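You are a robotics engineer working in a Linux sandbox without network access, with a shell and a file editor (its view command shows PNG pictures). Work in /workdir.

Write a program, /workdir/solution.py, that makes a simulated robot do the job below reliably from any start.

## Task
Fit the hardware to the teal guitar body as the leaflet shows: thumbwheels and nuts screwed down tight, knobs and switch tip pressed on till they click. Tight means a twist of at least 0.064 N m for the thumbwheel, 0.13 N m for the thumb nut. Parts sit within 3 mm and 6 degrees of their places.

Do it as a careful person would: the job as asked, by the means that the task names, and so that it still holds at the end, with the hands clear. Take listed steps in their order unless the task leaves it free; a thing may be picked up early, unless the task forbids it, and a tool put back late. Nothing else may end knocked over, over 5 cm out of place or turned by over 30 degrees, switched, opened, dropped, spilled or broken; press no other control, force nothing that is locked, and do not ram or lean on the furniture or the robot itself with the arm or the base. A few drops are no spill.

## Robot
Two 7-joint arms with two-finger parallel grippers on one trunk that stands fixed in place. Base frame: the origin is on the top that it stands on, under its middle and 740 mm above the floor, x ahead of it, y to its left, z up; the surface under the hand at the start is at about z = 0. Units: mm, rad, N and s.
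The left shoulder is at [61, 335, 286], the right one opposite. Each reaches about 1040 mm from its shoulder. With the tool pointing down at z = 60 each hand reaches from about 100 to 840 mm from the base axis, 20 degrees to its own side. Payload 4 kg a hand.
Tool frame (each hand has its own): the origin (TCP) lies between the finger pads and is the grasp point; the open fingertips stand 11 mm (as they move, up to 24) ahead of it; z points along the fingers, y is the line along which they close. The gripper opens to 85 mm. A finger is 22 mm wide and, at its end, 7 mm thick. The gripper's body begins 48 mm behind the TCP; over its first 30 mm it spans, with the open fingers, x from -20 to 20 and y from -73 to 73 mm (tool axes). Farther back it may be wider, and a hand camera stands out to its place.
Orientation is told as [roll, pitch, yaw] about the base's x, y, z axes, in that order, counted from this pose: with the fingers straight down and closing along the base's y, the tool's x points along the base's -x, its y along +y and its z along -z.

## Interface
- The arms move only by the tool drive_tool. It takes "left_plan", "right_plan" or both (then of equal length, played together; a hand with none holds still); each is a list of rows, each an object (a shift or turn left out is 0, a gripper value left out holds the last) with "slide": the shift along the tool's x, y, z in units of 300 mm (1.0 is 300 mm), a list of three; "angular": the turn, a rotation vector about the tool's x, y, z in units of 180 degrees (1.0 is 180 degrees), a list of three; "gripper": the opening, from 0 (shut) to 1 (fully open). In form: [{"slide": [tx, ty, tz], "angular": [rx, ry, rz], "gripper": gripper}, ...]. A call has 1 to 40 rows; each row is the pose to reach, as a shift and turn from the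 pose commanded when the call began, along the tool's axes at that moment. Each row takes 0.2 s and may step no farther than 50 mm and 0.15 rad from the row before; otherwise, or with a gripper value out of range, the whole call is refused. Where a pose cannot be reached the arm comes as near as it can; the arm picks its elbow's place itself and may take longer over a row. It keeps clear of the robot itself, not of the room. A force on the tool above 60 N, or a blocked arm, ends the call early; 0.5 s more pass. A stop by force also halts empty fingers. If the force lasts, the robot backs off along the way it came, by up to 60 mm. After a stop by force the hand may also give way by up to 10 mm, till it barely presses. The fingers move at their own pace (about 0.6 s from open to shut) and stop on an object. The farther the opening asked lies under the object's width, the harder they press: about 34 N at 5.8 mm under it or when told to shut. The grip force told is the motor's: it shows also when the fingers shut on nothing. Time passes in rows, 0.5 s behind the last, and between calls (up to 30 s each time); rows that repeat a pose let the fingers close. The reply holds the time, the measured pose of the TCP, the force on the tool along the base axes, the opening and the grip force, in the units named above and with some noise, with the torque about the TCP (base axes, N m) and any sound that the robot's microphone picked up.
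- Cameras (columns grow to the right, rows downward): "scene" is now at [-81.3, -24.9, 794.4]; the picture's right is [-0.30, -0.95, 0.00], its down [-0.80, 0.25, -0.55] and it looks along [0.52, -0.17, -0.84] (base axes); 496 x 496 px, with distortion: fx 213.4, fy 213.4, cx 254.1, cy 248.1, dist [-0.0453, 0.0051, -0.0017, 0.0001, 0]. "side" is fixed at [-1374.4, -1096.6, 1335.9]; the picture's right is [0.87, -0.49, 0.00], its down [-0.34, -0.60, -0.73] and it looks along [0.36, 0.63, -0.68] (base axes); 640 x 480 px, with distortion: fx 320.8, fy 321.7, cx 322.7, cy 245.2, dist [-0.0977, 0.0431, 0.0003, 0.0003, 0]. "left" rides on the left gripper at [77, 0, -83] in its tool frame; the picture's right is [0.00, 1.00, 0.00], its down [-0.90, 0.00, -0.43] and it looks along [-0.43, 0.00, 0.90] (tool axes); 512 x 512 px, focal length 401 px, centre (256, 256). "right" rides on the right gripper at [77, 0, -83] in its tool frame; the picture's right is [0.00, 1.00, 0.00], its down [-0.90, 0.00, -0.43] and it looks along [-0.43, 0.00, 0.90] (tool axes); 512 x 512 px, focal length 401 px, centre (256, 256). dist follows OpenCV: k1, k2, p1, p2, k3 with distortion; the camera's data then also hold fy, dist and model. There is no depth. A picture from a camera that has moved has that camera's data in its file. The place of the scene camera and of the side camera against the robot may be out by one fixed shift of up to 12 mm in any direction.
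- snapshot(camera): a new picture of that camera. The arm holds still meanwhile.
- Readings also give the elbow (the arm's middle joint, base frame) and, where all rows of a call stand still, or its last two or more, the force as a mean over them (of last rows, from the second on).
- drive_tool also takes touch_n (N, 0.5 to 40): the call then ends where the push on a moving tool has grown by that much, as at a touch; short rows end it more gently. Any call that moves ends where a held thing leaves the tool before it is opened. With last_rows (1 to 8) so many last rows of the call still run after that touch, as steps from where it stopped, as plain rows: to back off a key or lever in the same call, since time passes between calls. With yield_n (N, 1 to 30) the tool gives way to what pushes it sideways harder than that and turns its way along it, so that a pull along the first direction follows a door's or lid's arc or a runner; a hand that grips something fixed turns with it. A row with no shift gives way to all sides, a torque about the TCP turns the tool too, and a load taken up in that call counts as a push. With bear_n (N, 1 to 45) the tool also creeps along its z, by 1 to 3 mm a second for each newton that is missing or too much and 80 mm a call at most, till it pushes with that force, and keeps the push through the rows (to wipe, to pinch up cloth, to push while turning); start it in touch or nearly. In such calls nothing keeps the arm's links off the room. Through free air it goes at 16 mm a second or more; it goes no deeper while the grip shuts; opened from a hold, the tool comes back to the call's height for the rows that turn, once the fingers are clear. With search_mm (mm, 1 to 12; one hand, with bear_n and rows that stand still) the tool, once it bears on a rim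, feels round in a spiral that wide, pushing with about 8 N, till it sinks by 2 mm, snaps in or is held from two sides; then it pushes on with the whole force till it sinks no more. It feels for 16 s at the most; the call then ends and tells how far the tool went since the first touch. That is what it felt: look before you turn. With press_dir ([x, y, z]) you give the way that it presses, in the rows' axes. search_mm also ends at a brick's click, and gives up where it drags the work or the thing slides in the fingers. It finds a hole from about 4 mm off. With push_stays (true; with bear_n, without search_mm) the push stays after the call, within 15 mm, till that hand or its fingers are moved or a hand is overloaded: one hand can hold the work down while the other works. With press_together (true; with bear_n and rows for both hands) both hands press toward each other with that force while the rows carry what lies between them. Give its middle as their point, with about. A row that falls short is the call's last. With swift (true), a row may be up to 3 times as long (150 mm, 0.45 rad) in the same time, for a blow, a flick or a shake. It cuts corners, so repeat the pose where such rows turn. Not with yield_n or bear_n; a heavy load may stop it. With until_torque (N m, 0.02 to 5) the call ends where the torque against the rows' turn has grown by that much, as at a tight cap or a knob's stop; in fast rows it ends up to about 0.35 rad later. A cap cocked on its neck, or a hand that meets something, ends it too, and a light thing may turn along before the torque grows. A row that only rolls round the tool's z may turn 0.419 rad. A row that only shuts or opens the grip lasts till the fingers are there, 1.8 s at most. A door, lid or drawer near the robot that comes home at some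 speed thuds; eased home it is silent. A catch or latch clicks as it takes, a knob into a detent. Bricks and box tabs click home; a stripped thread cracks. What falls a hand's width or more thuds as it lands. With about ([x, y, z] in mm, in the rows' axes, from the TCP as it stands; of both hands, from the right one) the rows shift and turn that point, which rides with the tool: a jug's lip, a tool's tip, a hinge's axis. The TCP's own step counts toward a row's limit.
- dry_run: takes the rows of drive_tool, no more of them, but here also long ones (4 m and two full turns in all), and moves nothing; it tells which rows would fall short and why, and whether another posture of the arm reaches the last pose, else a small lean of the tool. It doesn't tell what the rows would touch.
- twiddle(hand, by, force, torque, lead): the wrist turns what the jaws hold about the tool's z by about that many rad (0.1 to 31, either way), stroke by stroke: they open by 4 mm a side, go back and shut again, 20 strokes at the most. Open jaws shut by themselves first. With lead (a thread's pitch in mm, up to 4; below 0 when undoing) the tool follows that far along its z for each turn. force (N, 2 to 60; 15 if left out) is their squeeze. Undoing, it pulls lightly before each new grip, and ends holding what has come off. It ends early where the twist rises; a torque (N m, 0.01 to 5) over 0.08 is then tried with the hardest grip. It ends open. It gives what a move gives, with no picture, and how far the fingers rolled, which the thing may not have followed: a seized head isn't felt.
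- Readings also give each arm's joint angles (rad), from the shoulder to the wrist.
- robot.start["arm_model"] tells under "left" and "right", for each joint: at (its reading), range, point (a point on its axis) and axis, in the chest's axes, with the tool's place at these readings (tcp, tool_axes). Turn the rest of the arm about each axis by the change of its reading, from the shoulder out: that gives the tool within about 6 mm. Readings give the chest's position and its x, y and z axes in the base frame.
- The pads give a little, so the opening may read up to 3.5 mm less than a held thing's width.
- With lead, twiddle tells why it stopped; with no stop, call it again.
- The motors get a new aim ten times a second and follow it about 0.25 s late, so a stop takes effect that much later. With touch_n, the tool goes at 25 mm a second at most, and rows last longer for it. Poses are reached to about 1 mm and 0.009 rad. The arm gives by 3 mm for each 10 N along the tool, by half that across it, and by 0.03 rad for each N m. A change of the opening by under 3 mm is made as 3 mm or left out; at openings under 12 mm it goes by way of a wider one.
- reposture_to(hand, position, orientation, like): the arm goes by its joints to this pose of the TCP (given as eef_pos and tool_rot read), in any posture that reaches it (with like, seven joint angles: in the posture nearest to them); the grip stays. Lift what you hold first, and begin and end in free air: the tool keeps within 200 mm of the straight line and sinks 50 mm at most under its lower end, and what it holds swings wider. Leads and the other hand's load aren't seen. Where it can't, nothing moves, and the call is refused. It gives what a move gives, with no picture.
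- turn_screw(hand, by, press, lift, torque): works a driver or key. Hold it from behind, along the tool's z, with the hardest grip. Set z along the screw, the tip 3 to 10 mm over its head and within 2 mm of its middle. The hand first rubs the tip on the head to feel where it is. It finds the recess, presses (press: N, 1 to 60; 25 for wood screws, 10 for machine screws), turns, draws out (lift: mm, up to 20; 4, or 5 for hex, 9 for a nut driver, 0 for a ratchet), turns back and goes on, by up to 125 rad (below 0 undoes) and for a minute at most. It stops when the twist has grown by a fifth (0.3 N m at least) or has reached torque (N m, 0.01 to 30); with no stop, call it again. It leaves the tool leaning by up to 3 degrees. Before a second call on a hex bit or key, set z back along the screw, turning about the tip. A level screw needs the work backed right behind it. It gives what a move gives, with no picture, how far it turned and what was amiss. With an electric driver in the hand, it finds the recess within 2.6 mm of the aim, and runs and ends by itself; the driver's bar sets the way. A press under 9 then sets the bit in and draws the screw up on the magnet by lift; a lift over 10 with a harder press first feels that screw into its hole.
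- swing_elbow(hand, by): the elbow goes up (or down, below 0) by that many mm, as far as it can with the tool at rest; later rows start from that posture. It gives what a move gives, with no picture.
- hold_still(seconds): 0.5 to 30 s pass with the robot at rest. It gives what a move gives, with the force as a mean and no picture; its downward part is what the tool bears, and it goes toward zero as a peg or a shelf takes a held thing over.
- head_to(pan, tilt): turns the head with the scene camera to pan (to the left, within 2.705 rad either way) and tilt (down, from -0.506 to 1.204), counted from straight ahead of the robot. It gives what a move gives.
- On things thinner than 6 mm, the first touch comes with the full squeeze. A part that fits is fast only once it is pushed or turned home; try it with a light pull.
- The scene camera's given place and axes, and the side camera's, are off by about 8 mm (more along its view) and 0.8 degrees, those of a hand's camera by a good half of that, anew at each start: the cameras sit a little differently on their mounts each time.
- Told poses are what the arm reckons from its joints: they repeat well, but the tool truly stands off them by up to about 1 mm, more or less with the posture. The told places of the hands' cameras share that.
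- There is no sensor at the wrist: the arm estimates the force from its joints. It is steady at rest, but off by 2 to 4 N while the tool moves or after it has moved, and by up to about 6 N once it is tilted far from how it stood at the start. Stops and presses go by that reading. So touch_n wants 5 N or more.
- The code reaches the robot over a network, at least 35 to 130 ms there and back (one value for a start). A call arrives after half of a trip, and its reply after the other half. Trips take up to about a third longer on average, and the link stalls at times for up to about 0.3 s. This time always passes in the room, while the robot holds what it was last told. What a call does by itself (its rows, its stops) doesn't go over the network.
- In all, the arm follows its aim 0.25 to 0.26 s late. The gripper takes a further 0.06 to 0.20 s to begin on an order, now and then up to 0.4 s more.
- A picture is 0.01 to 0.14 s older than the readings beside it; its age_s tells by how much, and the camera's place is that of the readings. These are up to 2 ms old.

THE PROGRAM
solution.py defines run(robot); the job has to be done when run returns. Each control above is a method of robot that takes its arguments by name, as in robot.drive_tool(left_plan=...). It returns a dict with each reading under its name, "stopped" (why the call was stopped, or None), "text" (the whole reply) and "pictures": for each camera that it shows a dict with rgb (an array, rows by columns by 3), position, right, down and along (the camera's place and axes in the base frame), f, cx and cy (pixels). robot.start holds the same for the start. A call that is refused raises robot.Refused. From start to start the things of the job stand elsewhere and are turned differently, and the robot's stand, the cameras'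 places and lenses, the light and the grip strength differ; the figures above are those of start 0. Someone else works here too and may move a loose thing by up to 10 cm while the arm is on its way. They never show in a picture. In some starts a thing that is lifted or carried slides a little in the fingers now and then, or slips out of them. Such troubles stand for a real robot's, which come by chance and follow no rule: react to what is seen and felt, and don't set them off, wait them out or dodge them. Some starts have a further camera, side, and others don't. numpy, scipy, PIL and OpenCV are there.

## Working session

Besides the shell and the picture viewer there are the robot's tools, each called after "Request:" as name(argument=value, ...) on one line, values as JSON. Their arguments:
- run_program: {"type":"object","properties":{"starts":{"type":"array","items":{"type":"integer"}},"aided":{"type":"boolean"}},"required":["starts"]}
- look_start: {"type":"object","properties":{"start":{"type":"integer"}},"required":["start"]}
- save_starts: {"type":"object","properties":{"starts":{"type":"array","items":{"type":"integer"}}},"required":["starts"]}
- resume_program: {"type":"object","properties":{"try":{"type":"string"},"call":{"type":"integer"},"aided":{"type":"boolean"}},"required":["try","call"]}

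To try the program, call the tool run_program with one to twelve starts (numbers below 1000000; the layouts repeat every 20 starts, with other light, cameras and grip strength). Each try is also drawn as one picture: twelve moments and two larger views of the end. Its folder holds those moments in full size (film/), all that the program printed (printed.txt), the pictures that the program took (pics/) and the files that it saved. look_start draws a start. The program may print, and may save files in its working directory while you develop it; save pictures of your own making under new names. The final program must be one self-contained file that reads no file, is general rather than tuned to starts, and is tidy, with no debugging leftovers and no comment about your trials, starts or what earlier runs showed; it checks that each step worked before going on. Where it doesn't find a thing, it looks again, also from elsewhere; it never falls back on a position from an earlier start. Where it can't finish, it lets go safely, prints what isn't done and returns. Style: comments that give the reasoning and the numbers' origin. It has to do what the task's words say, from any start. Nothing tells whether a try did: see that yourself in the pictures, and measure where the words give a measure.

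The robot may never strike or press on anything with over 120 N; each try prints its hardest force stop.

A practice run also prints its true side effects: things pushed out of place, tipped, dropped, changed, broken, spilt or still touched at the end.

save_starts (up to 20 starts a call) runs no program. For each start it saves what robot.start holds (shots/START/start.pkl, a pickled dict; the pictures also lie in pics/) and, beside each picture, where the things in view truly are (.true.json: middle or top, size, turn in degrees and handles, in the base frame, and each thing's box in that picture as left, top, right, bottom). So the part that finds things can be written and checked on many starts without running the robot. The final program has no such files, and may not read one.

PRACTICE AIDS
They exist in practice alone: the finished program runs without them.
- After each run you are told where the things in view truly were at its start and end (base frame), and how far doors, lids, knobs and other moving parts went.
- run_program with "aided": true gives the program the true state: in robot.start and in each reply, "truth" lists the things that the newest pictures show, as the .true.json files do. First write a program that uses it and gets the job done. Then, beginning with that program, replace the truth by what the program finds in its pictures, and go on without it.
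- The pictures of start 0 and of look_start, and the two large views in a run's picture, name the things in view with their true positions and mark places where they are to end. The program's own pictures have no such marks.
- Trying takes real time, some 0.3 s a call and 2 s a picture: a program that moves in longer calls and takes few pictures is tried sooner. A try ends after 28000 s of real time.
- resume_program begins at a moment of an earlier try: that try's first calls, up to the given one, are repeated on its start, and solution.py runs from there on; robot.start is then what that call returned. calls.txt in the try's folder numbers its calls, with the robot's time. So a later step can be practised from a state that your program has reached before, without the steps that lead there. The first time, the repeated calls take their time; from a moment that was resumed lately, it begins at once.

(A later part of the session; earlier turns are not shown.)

Request:
run_program(starts=[8,10,12,13,14,15,16,17,18,19])

```text
start 8: the program ran to its end; ended at 123 s after 97 calls; force stops 0; side effects: none; picture: runs/011_start8/film.png
truly, at the start (base frame, mm): tailpiece spacer middle [560.0, 144.0, 4.0], turned 100.0 degrees; guitar bridge middle [154.0, 211.0, 8.0], turned 62.0 degrees; tailpiece middle [379.0, 145.0, 8.0], turned 85.0 degrees; neck pickup middle [196.0, -382.0, 13.0], turned 90.0 degrees; pickup ring middle [504.0, -578.0, 4.0], turned -87.0 degrees; bridge pickup middle [200.0, -513.0, 13.0], turned -131.0 degrees; pickup ring middle [329.0, -472.0, 6.0], turned 108.0 degrees; pickguard middle [518.0, -396.0, 15.0], turned -62.0 degrees; switch ring middle [564.0, -486.0, 14.0], turned -62.0 degrees; thumbwheel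 middle [285.0, 196.0, 6.0], turned 175.0 degrees; thumbwheel middle [237.0, 179.0, 6.0], turned 129.0 degrees; thumb nut middle [508.0, 204.0, 8.0], turned 43.0 degrees; thumb nut middle [466.0, 213.0, 8.0], turned -34.0 degrees; volume knob middle [104.0, 44.0, 8.0], turned 97.0 degrees; volume knob middle [400.0, 265.0, 10.0], turned -11.0 degrees; tone knob middle [420.0, 202.0, 10.0], turned 104.0 degrees
truly, at the end (base frame, mm): guitar bridge middle [154.0, 211.0, 8.0], turned 62.0 degrees; tailpiece middle [379.0, 145.0, 8.0], turned 85.0 degrees; neck pickup middle [196.0, -382.0, 13.0], turned 90.0 degrees; pickup ring middle [504.0, -578.0, 4.0], turned -87.0 degrees; bridge pickup middle [200.0, -513.0, 13.0], turned -131.0 degrees; pickup ring middle [329.0, -472.0, 6.0], turned 108.0 degrees; pickguard middle [518.0, -396.0, 15.0], turned -62.0 degrees; switch ring middle [564.0, -486.0, 14.0], turned -62.0 degrees; thumbwheel middle [285.0, 196.0, 6.0], turned 175.0 degrees; thumbwheel middle [237.0, 179.0, 6.0], turned 129.0 degrees; thumb nut middle [508.0, 204.0, 8.0], turned 43.0 degrees; thumb nut middle [466.0, 213.0, 8.0], turned -34.0 degrees; volume knob middle [104.0, 44.0, 8.0], turned 97.0 degrees; volume knob middle [400.0, 265.0, 10.0], turned -11.0 degrees; tone knob middle [420.0, 202.0, 10.0], turned 104.0 degrees; tone knob middle [349.0, 293.0, 10.0], turned 4.0 degrees

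start 10: the program ran to its end; ended at 73 s after 70 calls; force stops 0; side effects: none; picture: runs/011_start10/film.png
truly, at the start (base frame, mm): tailpiece spacer middle [158.0, 229.0, 6.0], turned 160.0 degrees; guitar bridge middle [246.0, 96.0, 9.0], turned -99.0 degrees; tailpiece middle [484.0, 258.0, 8.0], turned -59.0 degrees; neck pickup middle [182.0, -418.0, 13.0], turned 60.0 degrees; pickup ring middle [287.0, -418.0, 6.0], turned -84.0 degrees; bridge pickup middle [149.0, -580.0, 13.0], turned 162.0 degrees; pickup ring middle [363.0, -552.0, 6.0], turned 39.0 degrees; pickguard middle [476.0, -440.0, 15.0], turned -87.0 degrees; switch ring middle [481.0, -541.0, 14.0], turned -87.0 degrees; thumbwheel middle [321.0, 102.0, 6.0], turned 137.0 degrees; thumbwheel middle [263.0, 156.0, 6.0], turned 89.0 degrees; thumb nut middle [15.0, 270.0, 6.0], turned -170.0 degrees; thumb nut middle [95.0, 70.0, 6.0], turned -112.0 degrees; volume knob middle [486.0, 173.0, 8.0], turned 170.0 degrees; tone knob middle [323.0, 273.0, 10.0], turned 44.0 degrees; tone knob middle [431.0, 152.0, 10.0], turned 103.0 degrees
truly, at the end (base frame, mm): tailpiece spacer middle [158.0, 229.0, 6.0], turned 160.0 degrees; guitar bridge middle [246.0, 96.0, 9.0], turned -99.0 degrees; tailpiece middle [484.0, 258.0, 8.0], turned -59.0 degrees; neck pickup middle [182.0, -418.0, 13.0], turned 60.0 degrees; pickup ring middle [287.0, -418.0, 6.0], turned -84.0 degrees; bridge pickup middle [149.0, -580.0, 13.0], turned 162.0 degrees; pickup ring middle [363.0, -552.0, 6.0], turned 39.0 degrees; pickguard middle [476.0, -440.0, 15.0], turned -87.0 degrees; switch ring middle [481.0, -541.0, 14.0], turned -87.0 degrees; thumbwheel middle [321.0, 102.0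, 6.0], turned 137.0 degrees; thumbwheel middle [263.0, 156.0, 6.0], turned 89.0 degrees; thumb nut middle [15.0, 270.0, 6.0], turned -170.0 degrees; thumb nut middle [95.0, 70.0, 6.0], turned -112.0 degrees; tone knob middle [323.0, 273.0, 10.0], turned 44.0 degrees; guitar body middle [299.0, -149.0, 39.0], turned -90.0 degrees; leaflet middle [576.0, -150.0, 133.0], turned -90.0 degrees

start 12: the program ran to its end; ended at 64 s after 67 calls; force stops 0; side effects: none; picture: runs/011_start12/film.png
truly, at the start (base frame, mm): tailpiece spacer middle [375.0, 14.0, 6.0], turned 137.0 degrees; guitar bridge middle [281.0, 57.0, 9.0], turned -91.0 degrees; tailpiece middle [74.0, 126.0, 6.0], turned 47.0 degrees; neck pickup middle [274.0, -695.0, 13.0], turned -165.0 degrees; pickup ring middle [101.0, -580.0, 5.0], turned 58.0 degrees; bridge pickup middle [282.0, -574.0, 13.0], turned -36.0 degrees; pickup ring middle [578.0, -583.0, 4.0], turned 33.0 degrees; pickguard middle [412.0, -600.0, 16.0], turned -113.0 degrees; switch ring middle [373.0, -694.0, 16.0], turned -113.0 degrees; thumbwheel middle [334.0, -22.0, 6.0], turned 32.0 degrees; thumbwheel middle [15.0, -77.0, 4.0], turned -105.0 degrees; thumb nut middle [335.0, 128.0, 8.0], turned -153.0 degrees; thumb nut middle [192.0, 96.0, 8.0], turned 70.0 degrees; volume knob middle [423.0, -18.0, 10.0], turned -175.0 degrees; volume knob middle [409.0, 98.0, 10.0], turned -135.0 degrees; tone knob middle [243.0, 151.0, 10.0], turned -79.0 degrees
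truly, at the end (base frame, mm): guitar bridge middle [281.0, 57.0, 9.0], turned -91.0 degrees; tailpiece middle [74.0, 126.0, 6.0], turned 47.0 degrees; neck pickup middle [274.0, -695.0, 13.0], turned -165.0 degrees; pickup ring middle [101.0, -580.0, 5.0], turned 58.0 degrees; bridge pickup middle [282.0, -574.0, 13.0], turned -36.0 degrees; pickup ring middle [578.0, -583.0, 4.0], turned 33.0 degrees; pickguard middle [412.0, -600.0, 16.0], turned -113.0 degrees; switch ring middle [373.0, -694.0, 16.0], turned -113.0 degrees; thumbwheel middle [15.0, -77.0, 4.0], turned -105.0 degrees; thumb nut middle [335.0, 128.0, 8.0], turned -153.0 degrees; thumb nut middle [192.0, 96.0, 8.0], turned 70.0 degrees; volume knob middle [409.0, 98.0, 10.0], turned -135.0 degrees; tone knob middle [243.0, 151.0, 10.0], turned -79.0 degrees; guitar body middle [299.0, -249.0, 39.0], turned -90.0 degrees; leaflet middle [576.0, -250.0, 133.0], turned -90.0 degrees; parts rest middle [400.0, -629.0, 11.0], turned -113.0 degrees

start 13: the program ran to its end; ended at 108 s after 97 calls; force stops 0; side effects: none; picture: runs/011_start13/film.png
truly, at the start (base frame, mm): tailpiece spacer middle [481.0, 215.0, 6.0], turned 132.0 degrees; guitar bridge middle [311.0, 72.0, 9.0], turned 140.0 degrees; tailpiece middle [417.0, 50.0, 8.0], turned -90.0 degrees; neck pickup middle [327.0, -629.0, 13.0], turned -152.0 degrees; pickup ring middle [92.0, -573.0, 4.0], turned 143.0 degrees; pickup ring middle [550.0, -699.0, 4.0], turned -153.0 degrees; pickguard middle [502.0, -483.0, 16.0], turned -76.0 degrees; switch ring middle [526.0, -581.0, 16.0], turned -76.0 degrees; thumbwheel middle [147.0, 92.0, 4.0], turned 134.0 degrees; thumb nut middle [582.0,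 93.0, 6.0], turned 164.0 degrees; thumb nut middle [421.0, 232.0, 8.0], turned -18.0 degrees; volume knob middle [211.0, 228.0, 10.0], turned 89.0 degrees; volume knob middle [538.0, 67.0, 8.0], turned 102.0 degrees; tone knob middle [448.0, 142.0, 10.0], turned 169.0 degrees; tone knob middle [362.0, 190.0, 10.0], turned -59.0 degrees; switch tip middle [588.0, 147.0, 6.0], turned -108.0 degrees
truly, at the end (base frame, mm): guitar bridge middle [311.0, 72.0, 9.0], turned 140.0 degrees; tailpiece middle [417.0, 50.0, 8.0], turned -90.0 degrees; neck pickup middle [327.0, -629.0, 13.0], turned -152.0 degrees; pickup ring middle [92.0, -573.0, 4.0], turned 143.0 degrees; bridge pickup middle [146.0, -444.0, 11.0], turned -4.0 degrees; pickup ring middle [550.0, -699.0, 4.0], turned -153.0 degrees; pickguard middle [502.0, -483.0, 16.0], turned -76.0 degrees; switch ring middle [526.0, -581.0, 16.0], turned -76.0 degrees; thumbwheel middle [147.0, 92.0, 4.0], turned 134.0 degrees; thumb nut middle [421.0, 232.0, 8.0], turned -18.0 degrees; volume knob middle [211.0, 228.0, 10.0], turned 89.0 degrees; volume knob middle [538.0, 67.0, 8.0], turned 102.0 degrees; tone knob middle [448.0, 142.0, 10.0], turned 169.0 degrees; tone knob middle [362.0, 190.0, 10.0], turned -59.0 degrees; valve cage middle [301.0, 550.0, 114.0], turned -90.0 degrees; scrap tray middle [337.0, 830.0, 15.0], turned -90.0 degrees

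start 14: the program ran to its end; ended at 66 s after 67 calls; force stops 0; side effects: none; picture: runs/011_start14/film.png
truly, at the start (base frame, mm): tailpiece spacer middle [39.0, 215.0, 4.0], turned 40.0 degrees; tailpiece spacer middle [460.0, 160.0, 6.0], turned 79.0 degrees; guitar bridge middle [113.0, 116.0, 8.0], turned -97.0 degrees; tailpiece middle [240.0, 60.0, 8.0], turned 22.0 degrees; neck pickup middle [220.0, -668.0, 13.0], turned 143.0 degrees; pickup ring middle [304.0, -682.0, 6.0], turned 4.0 degrees; bridge pickup middle [163.0, -522.0, 13.0], turned 90.0 degrees; pickup ring middle [279.0, -522.0, 6.0], turned -149.0 degrees; pickguard middle [423.0, -537.0, 16.0], turned -84.0 degrees; switch ring middle [434.0, -638.0, 16.0], turned -84.0 degrees; thumbwheel middle [362.0, 194.0, 6.0], turned 131.0 degrees; thumb nut middle [100.0, 57.0, 6.0], turned -35.0 degrees; thumb nut middle [412.0, 65.0, 8.0], turned 178.0 degrees; volume knob middle [536.0, 116.0, 8.0], turned 115.0 degrees; volume knob middle [172.0, 56.0, 10.0], turned 19.0 degrees; tone knob middle [400.0, 141.0, 10.0], turned 157.0 degrees
truly, at the end (base frame, mm): tailpiece spacer middle [39.0, 215.0, 4.0], turned 40.0 degrees; guitar bridge middle [113.0, 116.0, 8.0], turned -97.0 degrees; tailpiece middle [240.0, 60.0, 8.0], turned 22.0 degrees; neck pickup middle [220.0, -668.0, 13.0], turned 143.0 degrees; pickup ring middle [304.0, -682.0, 6.0], turned 4.0 degrees; bridge pickup middle [163.0, -522.0, 13.0], turned 90.0 degrees; pickup ring middle [279.0, -522.0, 6.0], turned -149.0 degrees; pickguard middle [423.0, -537.0, 16.0], turned -84.0 degrees; switch ring middle [434.0, -638.0, 16.0], turned -84.0 degrees; thumb nut middle [100.0, 57.0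, 6.0], turned -35.0 degrees; volume knob middle [536.0, 116.0, 8.0], turned 115.0 degrees; volume knob middle [172.0, 56.0, 10.0], turned 19.0 degrees; guitar body middle [299.0, -249.0, 39.0], turned -90.0 degrees; leaflet middle [572.0, -301.0, 133.0], turned -89.0 degrees; parts rest middle [427.0, -568.0, 11.0], turned -84.0 degrees

start 15: the program ran to its end; ended at 122 s after 98 calls; force stops 0; side effects: none; picture: runs/011_start15/film.png
truly, at the start (base frame, mm): tailpiece spacer middle [425.0, 376.0, 6.0], turned 21.0 degrees; tailpiece spacer middle [269.0, 411.0, 6.0], turned 60.0 degrees; guitar bridge middle [138.0, 133.0, 8.0], turned 105.0 degrees; tailpiece middle [177.0, 334.0, 8.0], turned -170.0 degrees; neck pickup middle [358.0, -341.0, 13.0], turned -147.0 degrees; pickup ring middle [197.0, -304.0, 6.0], turned 13.0 degrees; bridge pickup middle [523.0, -455.0, 13.0], turned 94.0 degrees; pickup ring middle [332.0, -476.0, 5.0], turned -47.0 degrees; pickguard middle [451.0, -273.0, 16.0], turned -93.0 degrees; switch ring middle [446.0, -374.0, 16.0], turned -93.0 degrees; thumbwheel middle [257.0, 249.0, 6.0], turned 37.0 degrees; thumbwheel middle [461.0, 315.0, 6.0], turned -43.0 degrees; thumb nut middle [257.0, 355.0, 8.0], turned -148.0 degrees; thumb nut middle [521.0, 262.0, 7.0], turned 19.0 degrees; volume knob middle [448.0, 248.0, 10.0], turned -64.0 degrees; volume knob middle [365.0, 434.0, 10.0], turned -6.0 degrees
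truly, at the end (base frame, mm): tailpiece spacer middle [425.0, 376.0, 6.0], turned 21.0 degrees; tailpiece spacer middle [269.0, 411.0, 6.0], turned 60.0 degrees; guitar bridge middle [138.0, 133.0, 8.0], turned 105.0 degrees; tailpiece middle [177.0, 334.0, 8.0], turned -170.0 degrees; neck pickup middle [358.0, -341.0, 13.0], turned -147.0 degrees; pickup ring middle [197.0, -304.0, 6.0], turned 13.0 degrees; bridge pickup middle [523.0, -455.0, 13.0], turned 94.0 degrees; pickup ring middle [332.0, -476.0, 5.0], turned -47.0 degrees; pickguard middle [451.0, -273.0, 16.0], turned -93.0 degrees; switch ring middle [446.0, -374.0, 16.0], turned -93.0 degrees; thumbwheel middle [257.0, 249.0, 6.0], turned 37.0 degrees; thumbwheel middle [461.0, 315.0, 6.0], turned -43.0 degrees; thumb nut middle [257.0, 355.0, 8.0], turned -148.0 degrees; thumb nut middle [521.0, 262.0, 7.0], turned 19.0 degrees; volume knob middle [448.0, 248.0, 10.0], turned -64.0 degrees; volume knob middle [365.0, 434.0, 10.0], turned -6.0 degrees

start 16: the program ran to its end; ended at 108 s after 95 calls; force stops 0; side effects: none; picture: runs/011_start16/film.png
truly, at the start (base frame, mm): tailpiece spacer middle [325.0, 433.0, 6.0], turned 0.0 degrees; tailpiece spacer middle [380.0, 307.0, 6.0], turned 17.0 degrees; guitar bridge middle [177.0, 235.0, 8.0], turned 86.0 degrees; tailpiece middle [429.0, 247.0, 8.0], turned -83.0 degrees; neck pickup middle [386.0, -275.0, 13.0], turned 4.0 degrees; pickup ring middle [658.0, -351.0, 4.0], turned 24.0 degrees; bridge pickup middle [138.0, -246.0, 11.0], turned 11.0 degrees; pickup ring middle [318.0, -398.0, 6.0], turned 171.0 degrees; pickguard middle [483.0, -294.0, 16.0], turned -90.0 degrees; switch ring middle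 [483.0, -395.0, 16.0], turned -90.0 degrees; thumbwheel middle [152.0, 337.0, 4.0], turned 1.0 degrees; thumb nut middle [538.0, 276.0, 6.0], turned 140.0 degrees; thumb nut middle [361.0, 357.0, 8.0], turned -164.0 degrees; volume knob middle [370.0, 409.0, 10.0], turned -33.0 degrees; volume knob middle [302.0, 248.0, 10.0], turned 179.0 degrees; tone knob middle [204.0, 312.0, 10.0], turned 91.0 degrees
truly, at the end (base frame, mm): guitar bridge middle [177.0, 235.0, 8.0], turned 86.0 degrees; tailpiece middle [429.0, 247.0, 8.0], turned -83.0 degrees; neck pickup middle [386.0, -275.0, 13.0], turned 4.0 degrees; pickup ring middle [658.0, -351.0, 4.0], turned 24.0 degrees; bridge pickup middle [138.0, -246.0, 11.0], turned 11.0 degrees; pickup ring middle [318.0, -398.0, 6.0], turned 171.0 degrees; pickguard middle [483.0, -294.0, 16.0], turned -90.0 degrees; switch ring middle [483.0, -395.0, 16.0], turned -90.0 degrees; thumbwheel middle [152.0, 337.0, 4.0], turned 1.0 degrees; thumb nut middle [538.0, 276.0, 6.0], turned 140.0 degrees; thumb nut middle [361.0, 357.0, 8.0], turned -164.0 degrees; volume knob middle [370.0, 409.0, 10.0], turned -33.0 degrees; volume knob middle [302.0, 248.0, 10.0], turned 179.0 degrees; tone knob middle [204.0, 312.0, 10.0], turned 91.0 degrees; tone knob middle [112.0, 152.0, 8.0], turned 23.0 degrees; valve cage middle [301.0, 750.0, 114.0], turned -90.0 degrees

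start 17: the program ran to its end; ended at 120 s after 99 calls; force stops 0; side effects: none; picture: runs/011_start17/film.png
truly, at the start (base frame, mm): guitar bridge middle [177.0, 434.0, 8.0], turned 46.0 degrees; tailpiece middle [392.0, 333.0, 8.0], turned -84.0 degrees; neck pickup middle [490.0, -368.0, 12.0], turned 79.0 degrees; pickup ring middle [629.0, -284.0, 4.0], turned -5.0 degrees; bridge pickup middle [295.0, -365.0, 12.0], turned 83.0 degrees; pickup ring middle [225.0, -226.0, 6.0], turned -36.0 degrees; pickguard middle [441.0, -194.0, 16.0], turned -69.0 degrees; switch ring middle [477.0, -288.0, 16.0], turned -69.0 degrees; thumbwheel middle [136.0, 295.0, 4.0], turned -35.0 degrees; thumbwheel middle [352.0, 493.0, 6.0], turned -100.0 degrees; thumb nut middle [302.0, 347.0, 8.0], turned 58.0 degrees; thumb nut middle [427.0, 454.0, 8.0], turned -91.0 degrees; volume knob middle [522.0, 498.0, 9.0], turned 57.0 degrees; volume knob middle [372.0, 427.0, 10.0], turned -117.0 degrees; tone knob middle [589.0, 351.0, 8.0], turned -105.0 degrees; tone knob middle [528.0, 379.0, 9.0], turned -148.0 degrees
truly, at the end (base frame, mm): guitar bridge middle [177.0, 434.0, 8.0], turned 46.0 degrees; tailpiece middle [392.0, 333.0, 8.0], turned -84.0 degrees; neck pickup middle [490.0, -368.0, 12.0], turned 79.0 degrees; pickup ring middle [629.0, -284.0, 4.0], turned -5.0 degrees; bridge pickup middle [295.0, -365.0, 12.0], turned 83.0 degrees; pickup ring middle [225.0, -226.0, 6.0], turned -36.0 degrees; pickguard middle [441.0, -194.0, 16.0], turned -69.0 degrees; switch ring middle [477.0, -288.0, 16.0], turned -69.0 degrees; thumbwheel middle [136.0, 295.0, 4.0], turned -35.0 degrees; thumb nut middle [302.0, 347.0, 8.0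], turned 58.0 degrees; volume knob middle [522.0, 498.0, 9.0], turned 57.0 degrees; volume knob middle [372.0, 427.0, 10.0], turned -117.0 degrees; tone knob middle [589.0, 351.0, 8.0], turned -105.0 degrees; tone knob middle [528.0, 379.0, 9.0], turned -148.0 degrees; valve cage middle [301.0, 850.0, 114.0], turned -90.0 degrees; valve amplifier middle [340.0, 850.0, 60.0], turned -90.0 degrees

start 18: the program ran to its end; ended at 112 s after 95 calls; force stops 0; side effects: none; picture: runs/011_start18/film.png
truly, at the start (base frame, mm): tailpiece spacer middle [327.0, 130.0, 6.0], turned -103.0 degrees; guitar bridge middle [363.0, 239.0, 9.0], turned 3.0 degrees; tailpiece middle [82.0, 167.0, 6.0], turned 50.0 degrees; neck pickup middle [352.0, -534.0, 13.0], turned -122.0 degrees; pickup ring middle [211.0, -359.0, 6.0], turned 99.0 degrees; bridge pickup middle [328.0, -355.0, 13.0], turned 25.0 degrees; pickup ring middle [546.0, -573.0, 5.0], turned -112.0 degrees; pickguard middle [504.0, -389.0, 16.0], turned -98.0 degrees; switch ring middle [490.0, -489.0, 16.0], turned -98.0 degrees; thumbwheel middle [520.0, 252.0, 6.0], turned 64.0 degrees; thumbwheel middle [510.0, 142.0, 6.0], turned -26.0 degrees; thumb nut middle [202.0, 217.0, 8.0], turned 2.0 degrees; thumb nut middle [412.0, 320.0, 8.0], turned -84.0 degrees; volume knob middle [244.0, 165.0, 10.0], turned 93.0 degrees; volume knob middle [338.0, 328.0, 10.0], turned -156.0 degrees; tone knob middle [148.0, 283.0, 8.0], turned -174.0 degrees
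truly, at the end (base frame, mm): guitar bridge middle [363.0, 239.0, 9.0], turned 3.0 degrees; tailpiece middle [82.0, 167.0, 6.0], turned 50.0 degrees; neck pickup middle [352.0, -534.0, 13.0], turned -122.0 degrees; pickup ring middle [211.0, -359.0, 6.0], turned 99.0 degrees; bridge pickup middle [328.0, -355.0, 13.0], turned 25.0 degrees; pickup ring middle [546.0, -573.0, 5.0], turned -112.0 degrees; pickguard middle [504.0, -389.0, 16.0], turned -98.0 degrees; switch ring middle [490.0, -489.0, 16.0], turned -98.0 degrees; thumb nut middle [202.0, 217.0, 8.0], turned 2.0 degrees; thumb nut middle [412.0, 320.0, 8.0], turned -84.0 degrees; volume knob middle [244.0, 165.0, 10.0], turned 93.0 degrees; volume knob middle [338.0, 328.0, 10.0], turned -156.0 degrees; tone knob middle [148.0, 283.0, 8.0], turned -174.0 degrees; tone knob middle [435.0, 195.0, 10.0], turned 89.0 degrees; valve cage middle [301.0, 650.0, 114.0], turned -90.0 degrees; valve amplifier middle [340.0, 650.0, 60.0], turned -90.0 degrees

start 19: the program ran to its end; ended at 120 s after 100 calls; force stops 0; side effects: none; picture: runs/011_start19/film.png
truly, at the start (base frame, mm): tailpiece spacer middle [322.0, 413.0, 6.0], turned 132.0 degrees; guitar bridge middle [88.0, 449.0, 7.0], turned -118.0 degrees; tailpiece middle [335.0, 329.0, 8.0], turned -13.0 degrees; neck pickup middle [339.0, -289.0, 13.0], turned -5.0 degrees; pickup ring middle [523.0, -410.0, 4.0], turned -94.0 degrees; bridge pickup middle [141.0, -228.0, 13.0], turned -49.0 degrees; pickup ring middle [593.0, -262.0, 4.0], turned -117.0 degrees; pickguard middle [411.0, -230.0, 16.0], turned -91.0 degrees; switch ring middle [409.0, -331.0, 16.0], turned -91.0 degrees; thumbwheel middle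 [476.0, 341.0, 4.0], turned -77.0 degrees; thumbwheel middle [399.0, 450.0, 6.0], turned 97.0 degrees; thumb nut middle [428.0, 383.0, 8.0], turned 44.0 degrees; thumb nut middle [229.0, 350.0, 8.0], turned 3.0 degrees; volume knob middle [397.0, 286.0, 10.0], turned 30.0 degrees; volume knob middle [2.0, 196.0, 8.0], turned 30.0 degrees; tone knob middle [199.0, 405.0, 10.0], turned 120.0 degrees
truly, at the end (base frame, mm): guitar bridge middle [88.0, 449.0, 7.0], turned -118.0 degrees; tailpiece middle [335.0, 329.0, 8.0], turned -13.0 degrees; neck pickup middle [339.0, -289.0, 13.0], turned -5.0 degrees; pickup ring middle [523.0, -410.0, 4.0], turned -94.0 degrees; bridge pickup middle [141.0, -228.0, 13.0], turned -49.0 degrees; pickup ring middle [593.0, -262.0, 4.0], turned -117.0 degrees; pickguard middle [411.0, -230.0, 16.0], turned -91.0 degrees; switch ring middle [409.0, -331.0, 16.0], turned -91.0 degrees; thumbwheel middle [476.0, 341.0, 4.0], turned -77.0 degrees; thumbwheel middle [399.0, 450.0, 6.0], turned 97.0 degrees; thumb nut middle [428.0, 383.0, 8.0], turned 44.0 degrees; thumb nut middle [229.0, 350.0, 8.0], turned 3.0 degrees; volume knob middle [397.0, 286.0, 10.0], turned 30.0 degrees; volume knob middle [2.0, 196.0, 8.0], turned 30.0 degrees; tone knob middle [199.0, 405.0, 10.0], turned 120.0 degrees; tone knob middle [512.0, 424.0, 8.0], turned -148.0 degrees
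```

```bash
cd /workdir; grep -h "swing\|repos" runs/011_start{8,10,12,18}/log.txt | cut -c1-260; for s in 8 10 12 13 14 15 16 17 18 19; do echo == $s; grep "refused\|no \|stop [^N]" runs/011_start$s/log.txt | cut -c1-170 | head -5; done
```

```text
  reposture [ 2.126 -0.504  1.321  1.686  0.487  1.588  2.314] [ 0.38 -0.    0.16  1.89  0.    1.25  2.  ] dt 7.1
  swing [-0.492  0.52   1.058  1.326 -0.45   1.552  0.401] [-0.902  0.393  0.318  1.311 -0.124  1.463  0.112] dt 51.5 [2.135 0.006] None time: 66.0 head pan, tilt: [-0.267, 1.187]
  swing [-0.04   0.55  -0.979  1.909  0.548  0.979  0.117] [ 0.239  0.412 -0.536  1.918  0.265  0.883  0.4  ] dt 1.8999999999999915 [1.156 0.002] None time: 103.6 head pan, tilt: [-0.267, 1.187]
  swing [-0.686  0.476 -1.009  2.395 -0.166  0.239  1.25 ] [-0.236  0.305 -0.391  2.407 -0.962  0.422  2.065] dt 2.8000000000000114 [0.323 0.004] None time: 109.9 head pan, tilt: [-0.267, 1.187]
  swing [-0.853  0.665 -1.569  1.62   0.663  1.532  2.393] [-0.346  0.236 -0.49   1.634  0.112  1.302  2.976] dt 3.1 [0.412 0.002] None time: 3.1 head pan, tilt: [-0.284, 1.201]
  reposture [ 2.101 -0.548  1.285  1.759  0.525  1.555  2.271] [ 0.39 -0.01  0.19  1.89  0.    1.25  2.01] dt 7.0
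  swing [-0.476  0.515  1.08   1.33  -0.449  1.552  0.403] [-0.85   0.387  0.396  1.316 -0.147  1.464  0.134] dt 48.2 [2.777 0.003] None time: 62.4 head pan, tilt: [-0.155, 1.063]
  swing [-0.782  0.607 -1.161  2.346  0.417  0.284  0.691] [-0.375  0.361 -0.538  2.358 -0.817  0.391  1.941] dt 3.6000000000000085 [2.39  0.004] None time: 100.2 head pan, tilt: [-0.155, 1.063]
== 8
== 10
  route refused -3 every row is in reach
  route refused 8 every row is in reach
  route refused -40 every row is in reach
no calib view -1.9
no calib view -1.3
== 12
  route refused -61 every row is in reach
  route refused -3 every row is in reach
  route refused -144 every row is in reach
no calib view -1.9
no calib view -1.3
== 13
  route refused 5 every row is in reach
== 14
  route refused -66 every row is in reach
  route refused -8 every row is in reach
  route refused -149 every row is in reach
no calib view -1.9
no calib view -1.3
== 15
== 16
== 17
== 18
== 19
```

```bash
cd /workdir && ls -la . src dev && cat src/a_head.py src/b_view.py
```

```text
.:
total 60
drwxr-xr-x  8 agent agent  4096 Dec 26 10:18 .
drwxr-xr-x 22 root  root   4096 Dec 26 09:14 ..
drwxr-xr-x  3 agent agent  4096 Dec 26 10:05 dev
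drwxr-xr-x  2 agent agent  4096 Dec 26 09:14 pics
drwxr-xr-x 35 agent agent  4096 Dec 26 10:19 runs
drwxr-xr-x 22 agent agent  4096 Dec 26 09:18 shots
-rw-r--r--  1 agent agent 24967 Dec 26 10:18 solution.py
drwxr-xr-x  2 agent agent  4096 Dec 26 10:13 src
drwxr-xr-x  3 agent agent  4096 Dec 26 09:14 start0

dev:
total 148
drwxr-xr-x 3 agent agent  4096 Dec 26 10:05 .
drwxr-xr-x 8 agent agent  4096 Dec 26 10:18 ..
-rw-r--r-- 1 agent agent   264 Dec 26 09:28 ba0.npy
-rw-r--r-- 1 agent agent  3207 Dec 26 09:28 ba0.py
-rw-r--r-- 1 agent agent   208 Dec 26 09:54 ba1.npy
-rw-r--r-- 1 agent agent  1555 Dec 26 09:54 ba1.py
-rw-r--r-- 1 agent agent  3353 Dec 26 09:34 base.py
-rw-r--r-- 1 agent agent  1710 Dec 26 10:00 bodies.pkl
-rw-r--r-- 1 agent agent  1223 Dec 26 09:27 cam.py
-rw-r--r-- 1 agent agent   800 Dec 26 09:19 ex1.py
-rw-r--r-- 1 agent agent  1321 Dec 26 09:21 ex2.py
-rw-r--r-- 1 agent agent  1488 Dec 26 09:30 ex3.py
-rw-r--r-- 1 agent agent  1060 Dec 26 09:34 ex4.py
-rw-r--r-- 1 agent agent   433 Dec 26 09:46 ex5.py
-rw-r--r-- 1 agent agent  1348 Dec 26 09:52 ex6.py
-rw-r--r-- 1 agent agent  2529 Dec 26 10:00 maps.py
-rw-r--r-- 1 agent agent   830 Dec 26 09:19 mont.py
-rw-r--r-- 1 agent agent  1116 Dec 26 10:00 outline.py
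-rw-r--r-- 1 agent agent  1420 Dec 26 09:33 parts0.py
-rw-r--r-- 1 agent agent  1986 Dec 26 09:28 posts0.py
-rw-r--r-- 1 agent agent  2208 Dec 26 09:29 posts1.py
-rw-r--r-- 1 agent agent   274 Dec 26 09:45 pp.py
-rw-r--r-- 1 agent agent  5610 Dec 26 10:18 survey_main.py
-rw-r--r-- 1 agent agent 47553 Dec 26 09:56 truth.pkl
drwxr-xr-x 2 agent agent  4096 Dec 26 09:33 v

src:
total 32
drwxr-xr-x 2 agent agent  4096 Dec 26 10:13 .
drwxr-xr-x 8 agent agent  4096 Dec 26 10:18 ..
-rw-r--r-- 1 agent agent  2463 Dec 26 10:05 a_head.py
-rw-r--r-- 1 agent agent  3241 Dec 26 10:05 b_view.py
-rw-r--r-- 1 agent agent 11238 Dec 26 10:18 c_arm.py
-rw-r--r-- 1 agent agent  2415 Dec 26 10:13 d_room.py
"""Fit the hardware to the teal guitar body in the leaflet's order.

Units are mm, rad and N; places are in the base frame unless a name says otherwise.
"""
import itertools
import math

import cv2
import numpy as np
from scipy.optimize import least_squares
from scipy.spatial.transform import Rotation

UP = np.array([0.0, 0.0, 1.0])


class Trouble(Exception):
    """A step did not work; the text says what was seen or felt."""


# ---------------------------------------------------------------- geometry

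def wrap(angle, period=2 * math.pi):
    return (angle + period / 2) % period - period / 2


def unit(vector):
    return vector / np.maximum(np.linalg.norm(vector, axis=-1, keepdims=True), 1e-9)


def turn(rotation_vector):
    return Rotation.from_rotvec(rotation_vector).as_matrix()


def turn_z(angle):
    c, s = math.cos(angle), math.sin(angle)
    return np.array([[c, -s, 0.0], [s, c, 0.0], [0.0, 0.0, 1.0]])


def turn_y(angle):
    c, s = math.cos(angle), math.sin(angle)
    return np.array([[c, 0.0, s], [0.0, 1.0, 0.0], [-s, 0.0, c]])


class Pose:
    """A place p and three axes, the columns of R. a @ b is b seen from the frame that holds a."""

    def __init__(self, p=(0.0, 0.0, 0.0), R=np.eye(3)):
        self.p = np.array(p, float)
        self.R = R

    def __matmul__(self, other):
        return Pose(self.apply(other.p), self.R @ other.R)

    def apply(self, points):
        return np.asarray(points, float) @ self.R.T + self.p

    def local(self, points):
        return (np.asarray(points, float) - self.p) @ self.R

    def inverse(self):
        return Pose(-self.p @ self.R, self.R.T)

    def shifted(self, by):
        return Pose(self.p + by, self.R)

    def towards(self, other, share):
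        swing = Rotation.from_matrix(self.R.T @ other.R).as_rotvec()
        return Pose(self.p + share * (other.p - self.p), self.R @ turn(share * swing))

    def gap(self, other):
        """Distance and angle to another pose."""
        cosine = (np.trace(self.R.T @ other.R) - 1) / 2
        return np.linalg.norm(other.p - self.p), math.acos(min(1.0, max(-1.0, cosine)))

    @property
    def yaw(self):
        return math.atan2(self.R[1, 0], self.R[0, 0])


def upright(p, yaw=0.0):
    return Pose(p, turn_z(yaw))


def tool_axes(heading, lean=0.0):
    """Fingers down and the camera towards heading; a lean above 0 lifts the camera's side."""
    return turn_z(heading) @ np.diag([1.0, -1.0, -1.0]) @ turn_y(lean)


# ---------------------------------------------------------------- pictures

CAMERA_AT = np.array([77.0, 0.0, -83.0])    # the hand camera in the tool frame, from the data sheet
CAMERA_TILT = math.atan2(0.43, 0.90)        # with this lean it looks straight down


class View:
    """One picture with its camera. mount is the shift and turn by which the told camera is off."""

    def __init__(self, picture, mount=None, hidden=None):
        self.rgb = picture['rgb'].astype(np.float32)
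        u, _, vt = np.linalg.svd(np.array([picture['right'], picture['down'], picture['along']]).T)
        self.told = Pose(picture['position'], u @ vt)
        self.focal = np.array([picture['f'], picture.get('fy', picture['f'])])
        self.centre = np.array([picture['cx'], picture['cy']])
        self.dist = picture.get('dist')
        self.usable = np.zeros(self.rgb.shape[:2], np.uint8)
        self.usable[3:-3, 3:-3] = 1
        if hidden is not None:
            self.usable[hidden] = 0
        self.camera = self.told
        if mount is not None:
            self.remount(mount)

    def remount(self, mount):
        self.camera = self.told @ Pose(mount[:3], turn(mount[3:]))
        return self

    def project(self, points):
        c = self.camera.local(points)
        xy = c[..., :2] / np.maximum(c[..., 2:], 1e-3)
        if self.dist is not None:
            k1, k2, p1, p2, k3 = self.dist
            x, y = np.moveaxis(np.clip(xy, -2, 2), -1, 0)
            r = x * x + y * y
            s = 1 + r * (k1 + r * (k2 + r * k3))
            xy = np.stack([x * s + 2 * p1 * x * y + p2 * (r + 2 * x * x),
                           y * s + 2 * p2 * x * y + p1 * (r + 2 * y * y)], -1)
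        return np.clip(self.centre + self.focal * xy, -1e4, 1e4)

    def colours(self, pixels):
        return sample(self.rgb, pixels)

    def shows(self, pixels):
        return sample(self.usable, pixels, cv2.INTER_NEAREST, cv2.BORDER_CONSTANT) > 0


def sample(image, pixels, how=cv2.INTER_LINEAR, border=cv2.BORDER_REPLICATE):
    """The image's values at pixels (..., 2). remap takes only 32767 a side, hence the folding."""
    flat = np.asarray(pixels, np.float32).reshape(-1, 2)
    folded = np.resize(flat, (len(flat) // 256 + 1, 256, 2))
    values = cv2.remap(image, folded, None, how, borderMode=border)
    return values.reshape((-1,) + image.shape[2:])[:len(flat)].reshape(pixels.shape[:-1] + image.shape[2:])


class Grid:
    """Square cells on a level plane; the first index runs along x."""

    def __init__(self, low, high, cell):
        self.low, self.cell = np.array(low, float), cell
        self.xy = np.stack(np.meshgrid(np.arange(low[0], high[0], cell),
                                       np.arange(low[1], high[1], cell), indexing='ij'), -1)
        self.shape = self.xy.shape[:2]

    def at(self, z):
        return np.dstack([self.xy, np.full(self.shape, float(z))])

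    def pixels(self, points):
        return ((np.asarray(points)[..., :2] - self.low) / self.cell)[..., ::-1]

    def fill(self, *polygons):
        mask = np.zeros(self.shape, np.uint8)
        for polygon in polygons:
            cv2.fillPoly(mask, [np.round(self.pixels(polygon) * 16).astype(np.int32)], 1, shift=4)
        return mask
```

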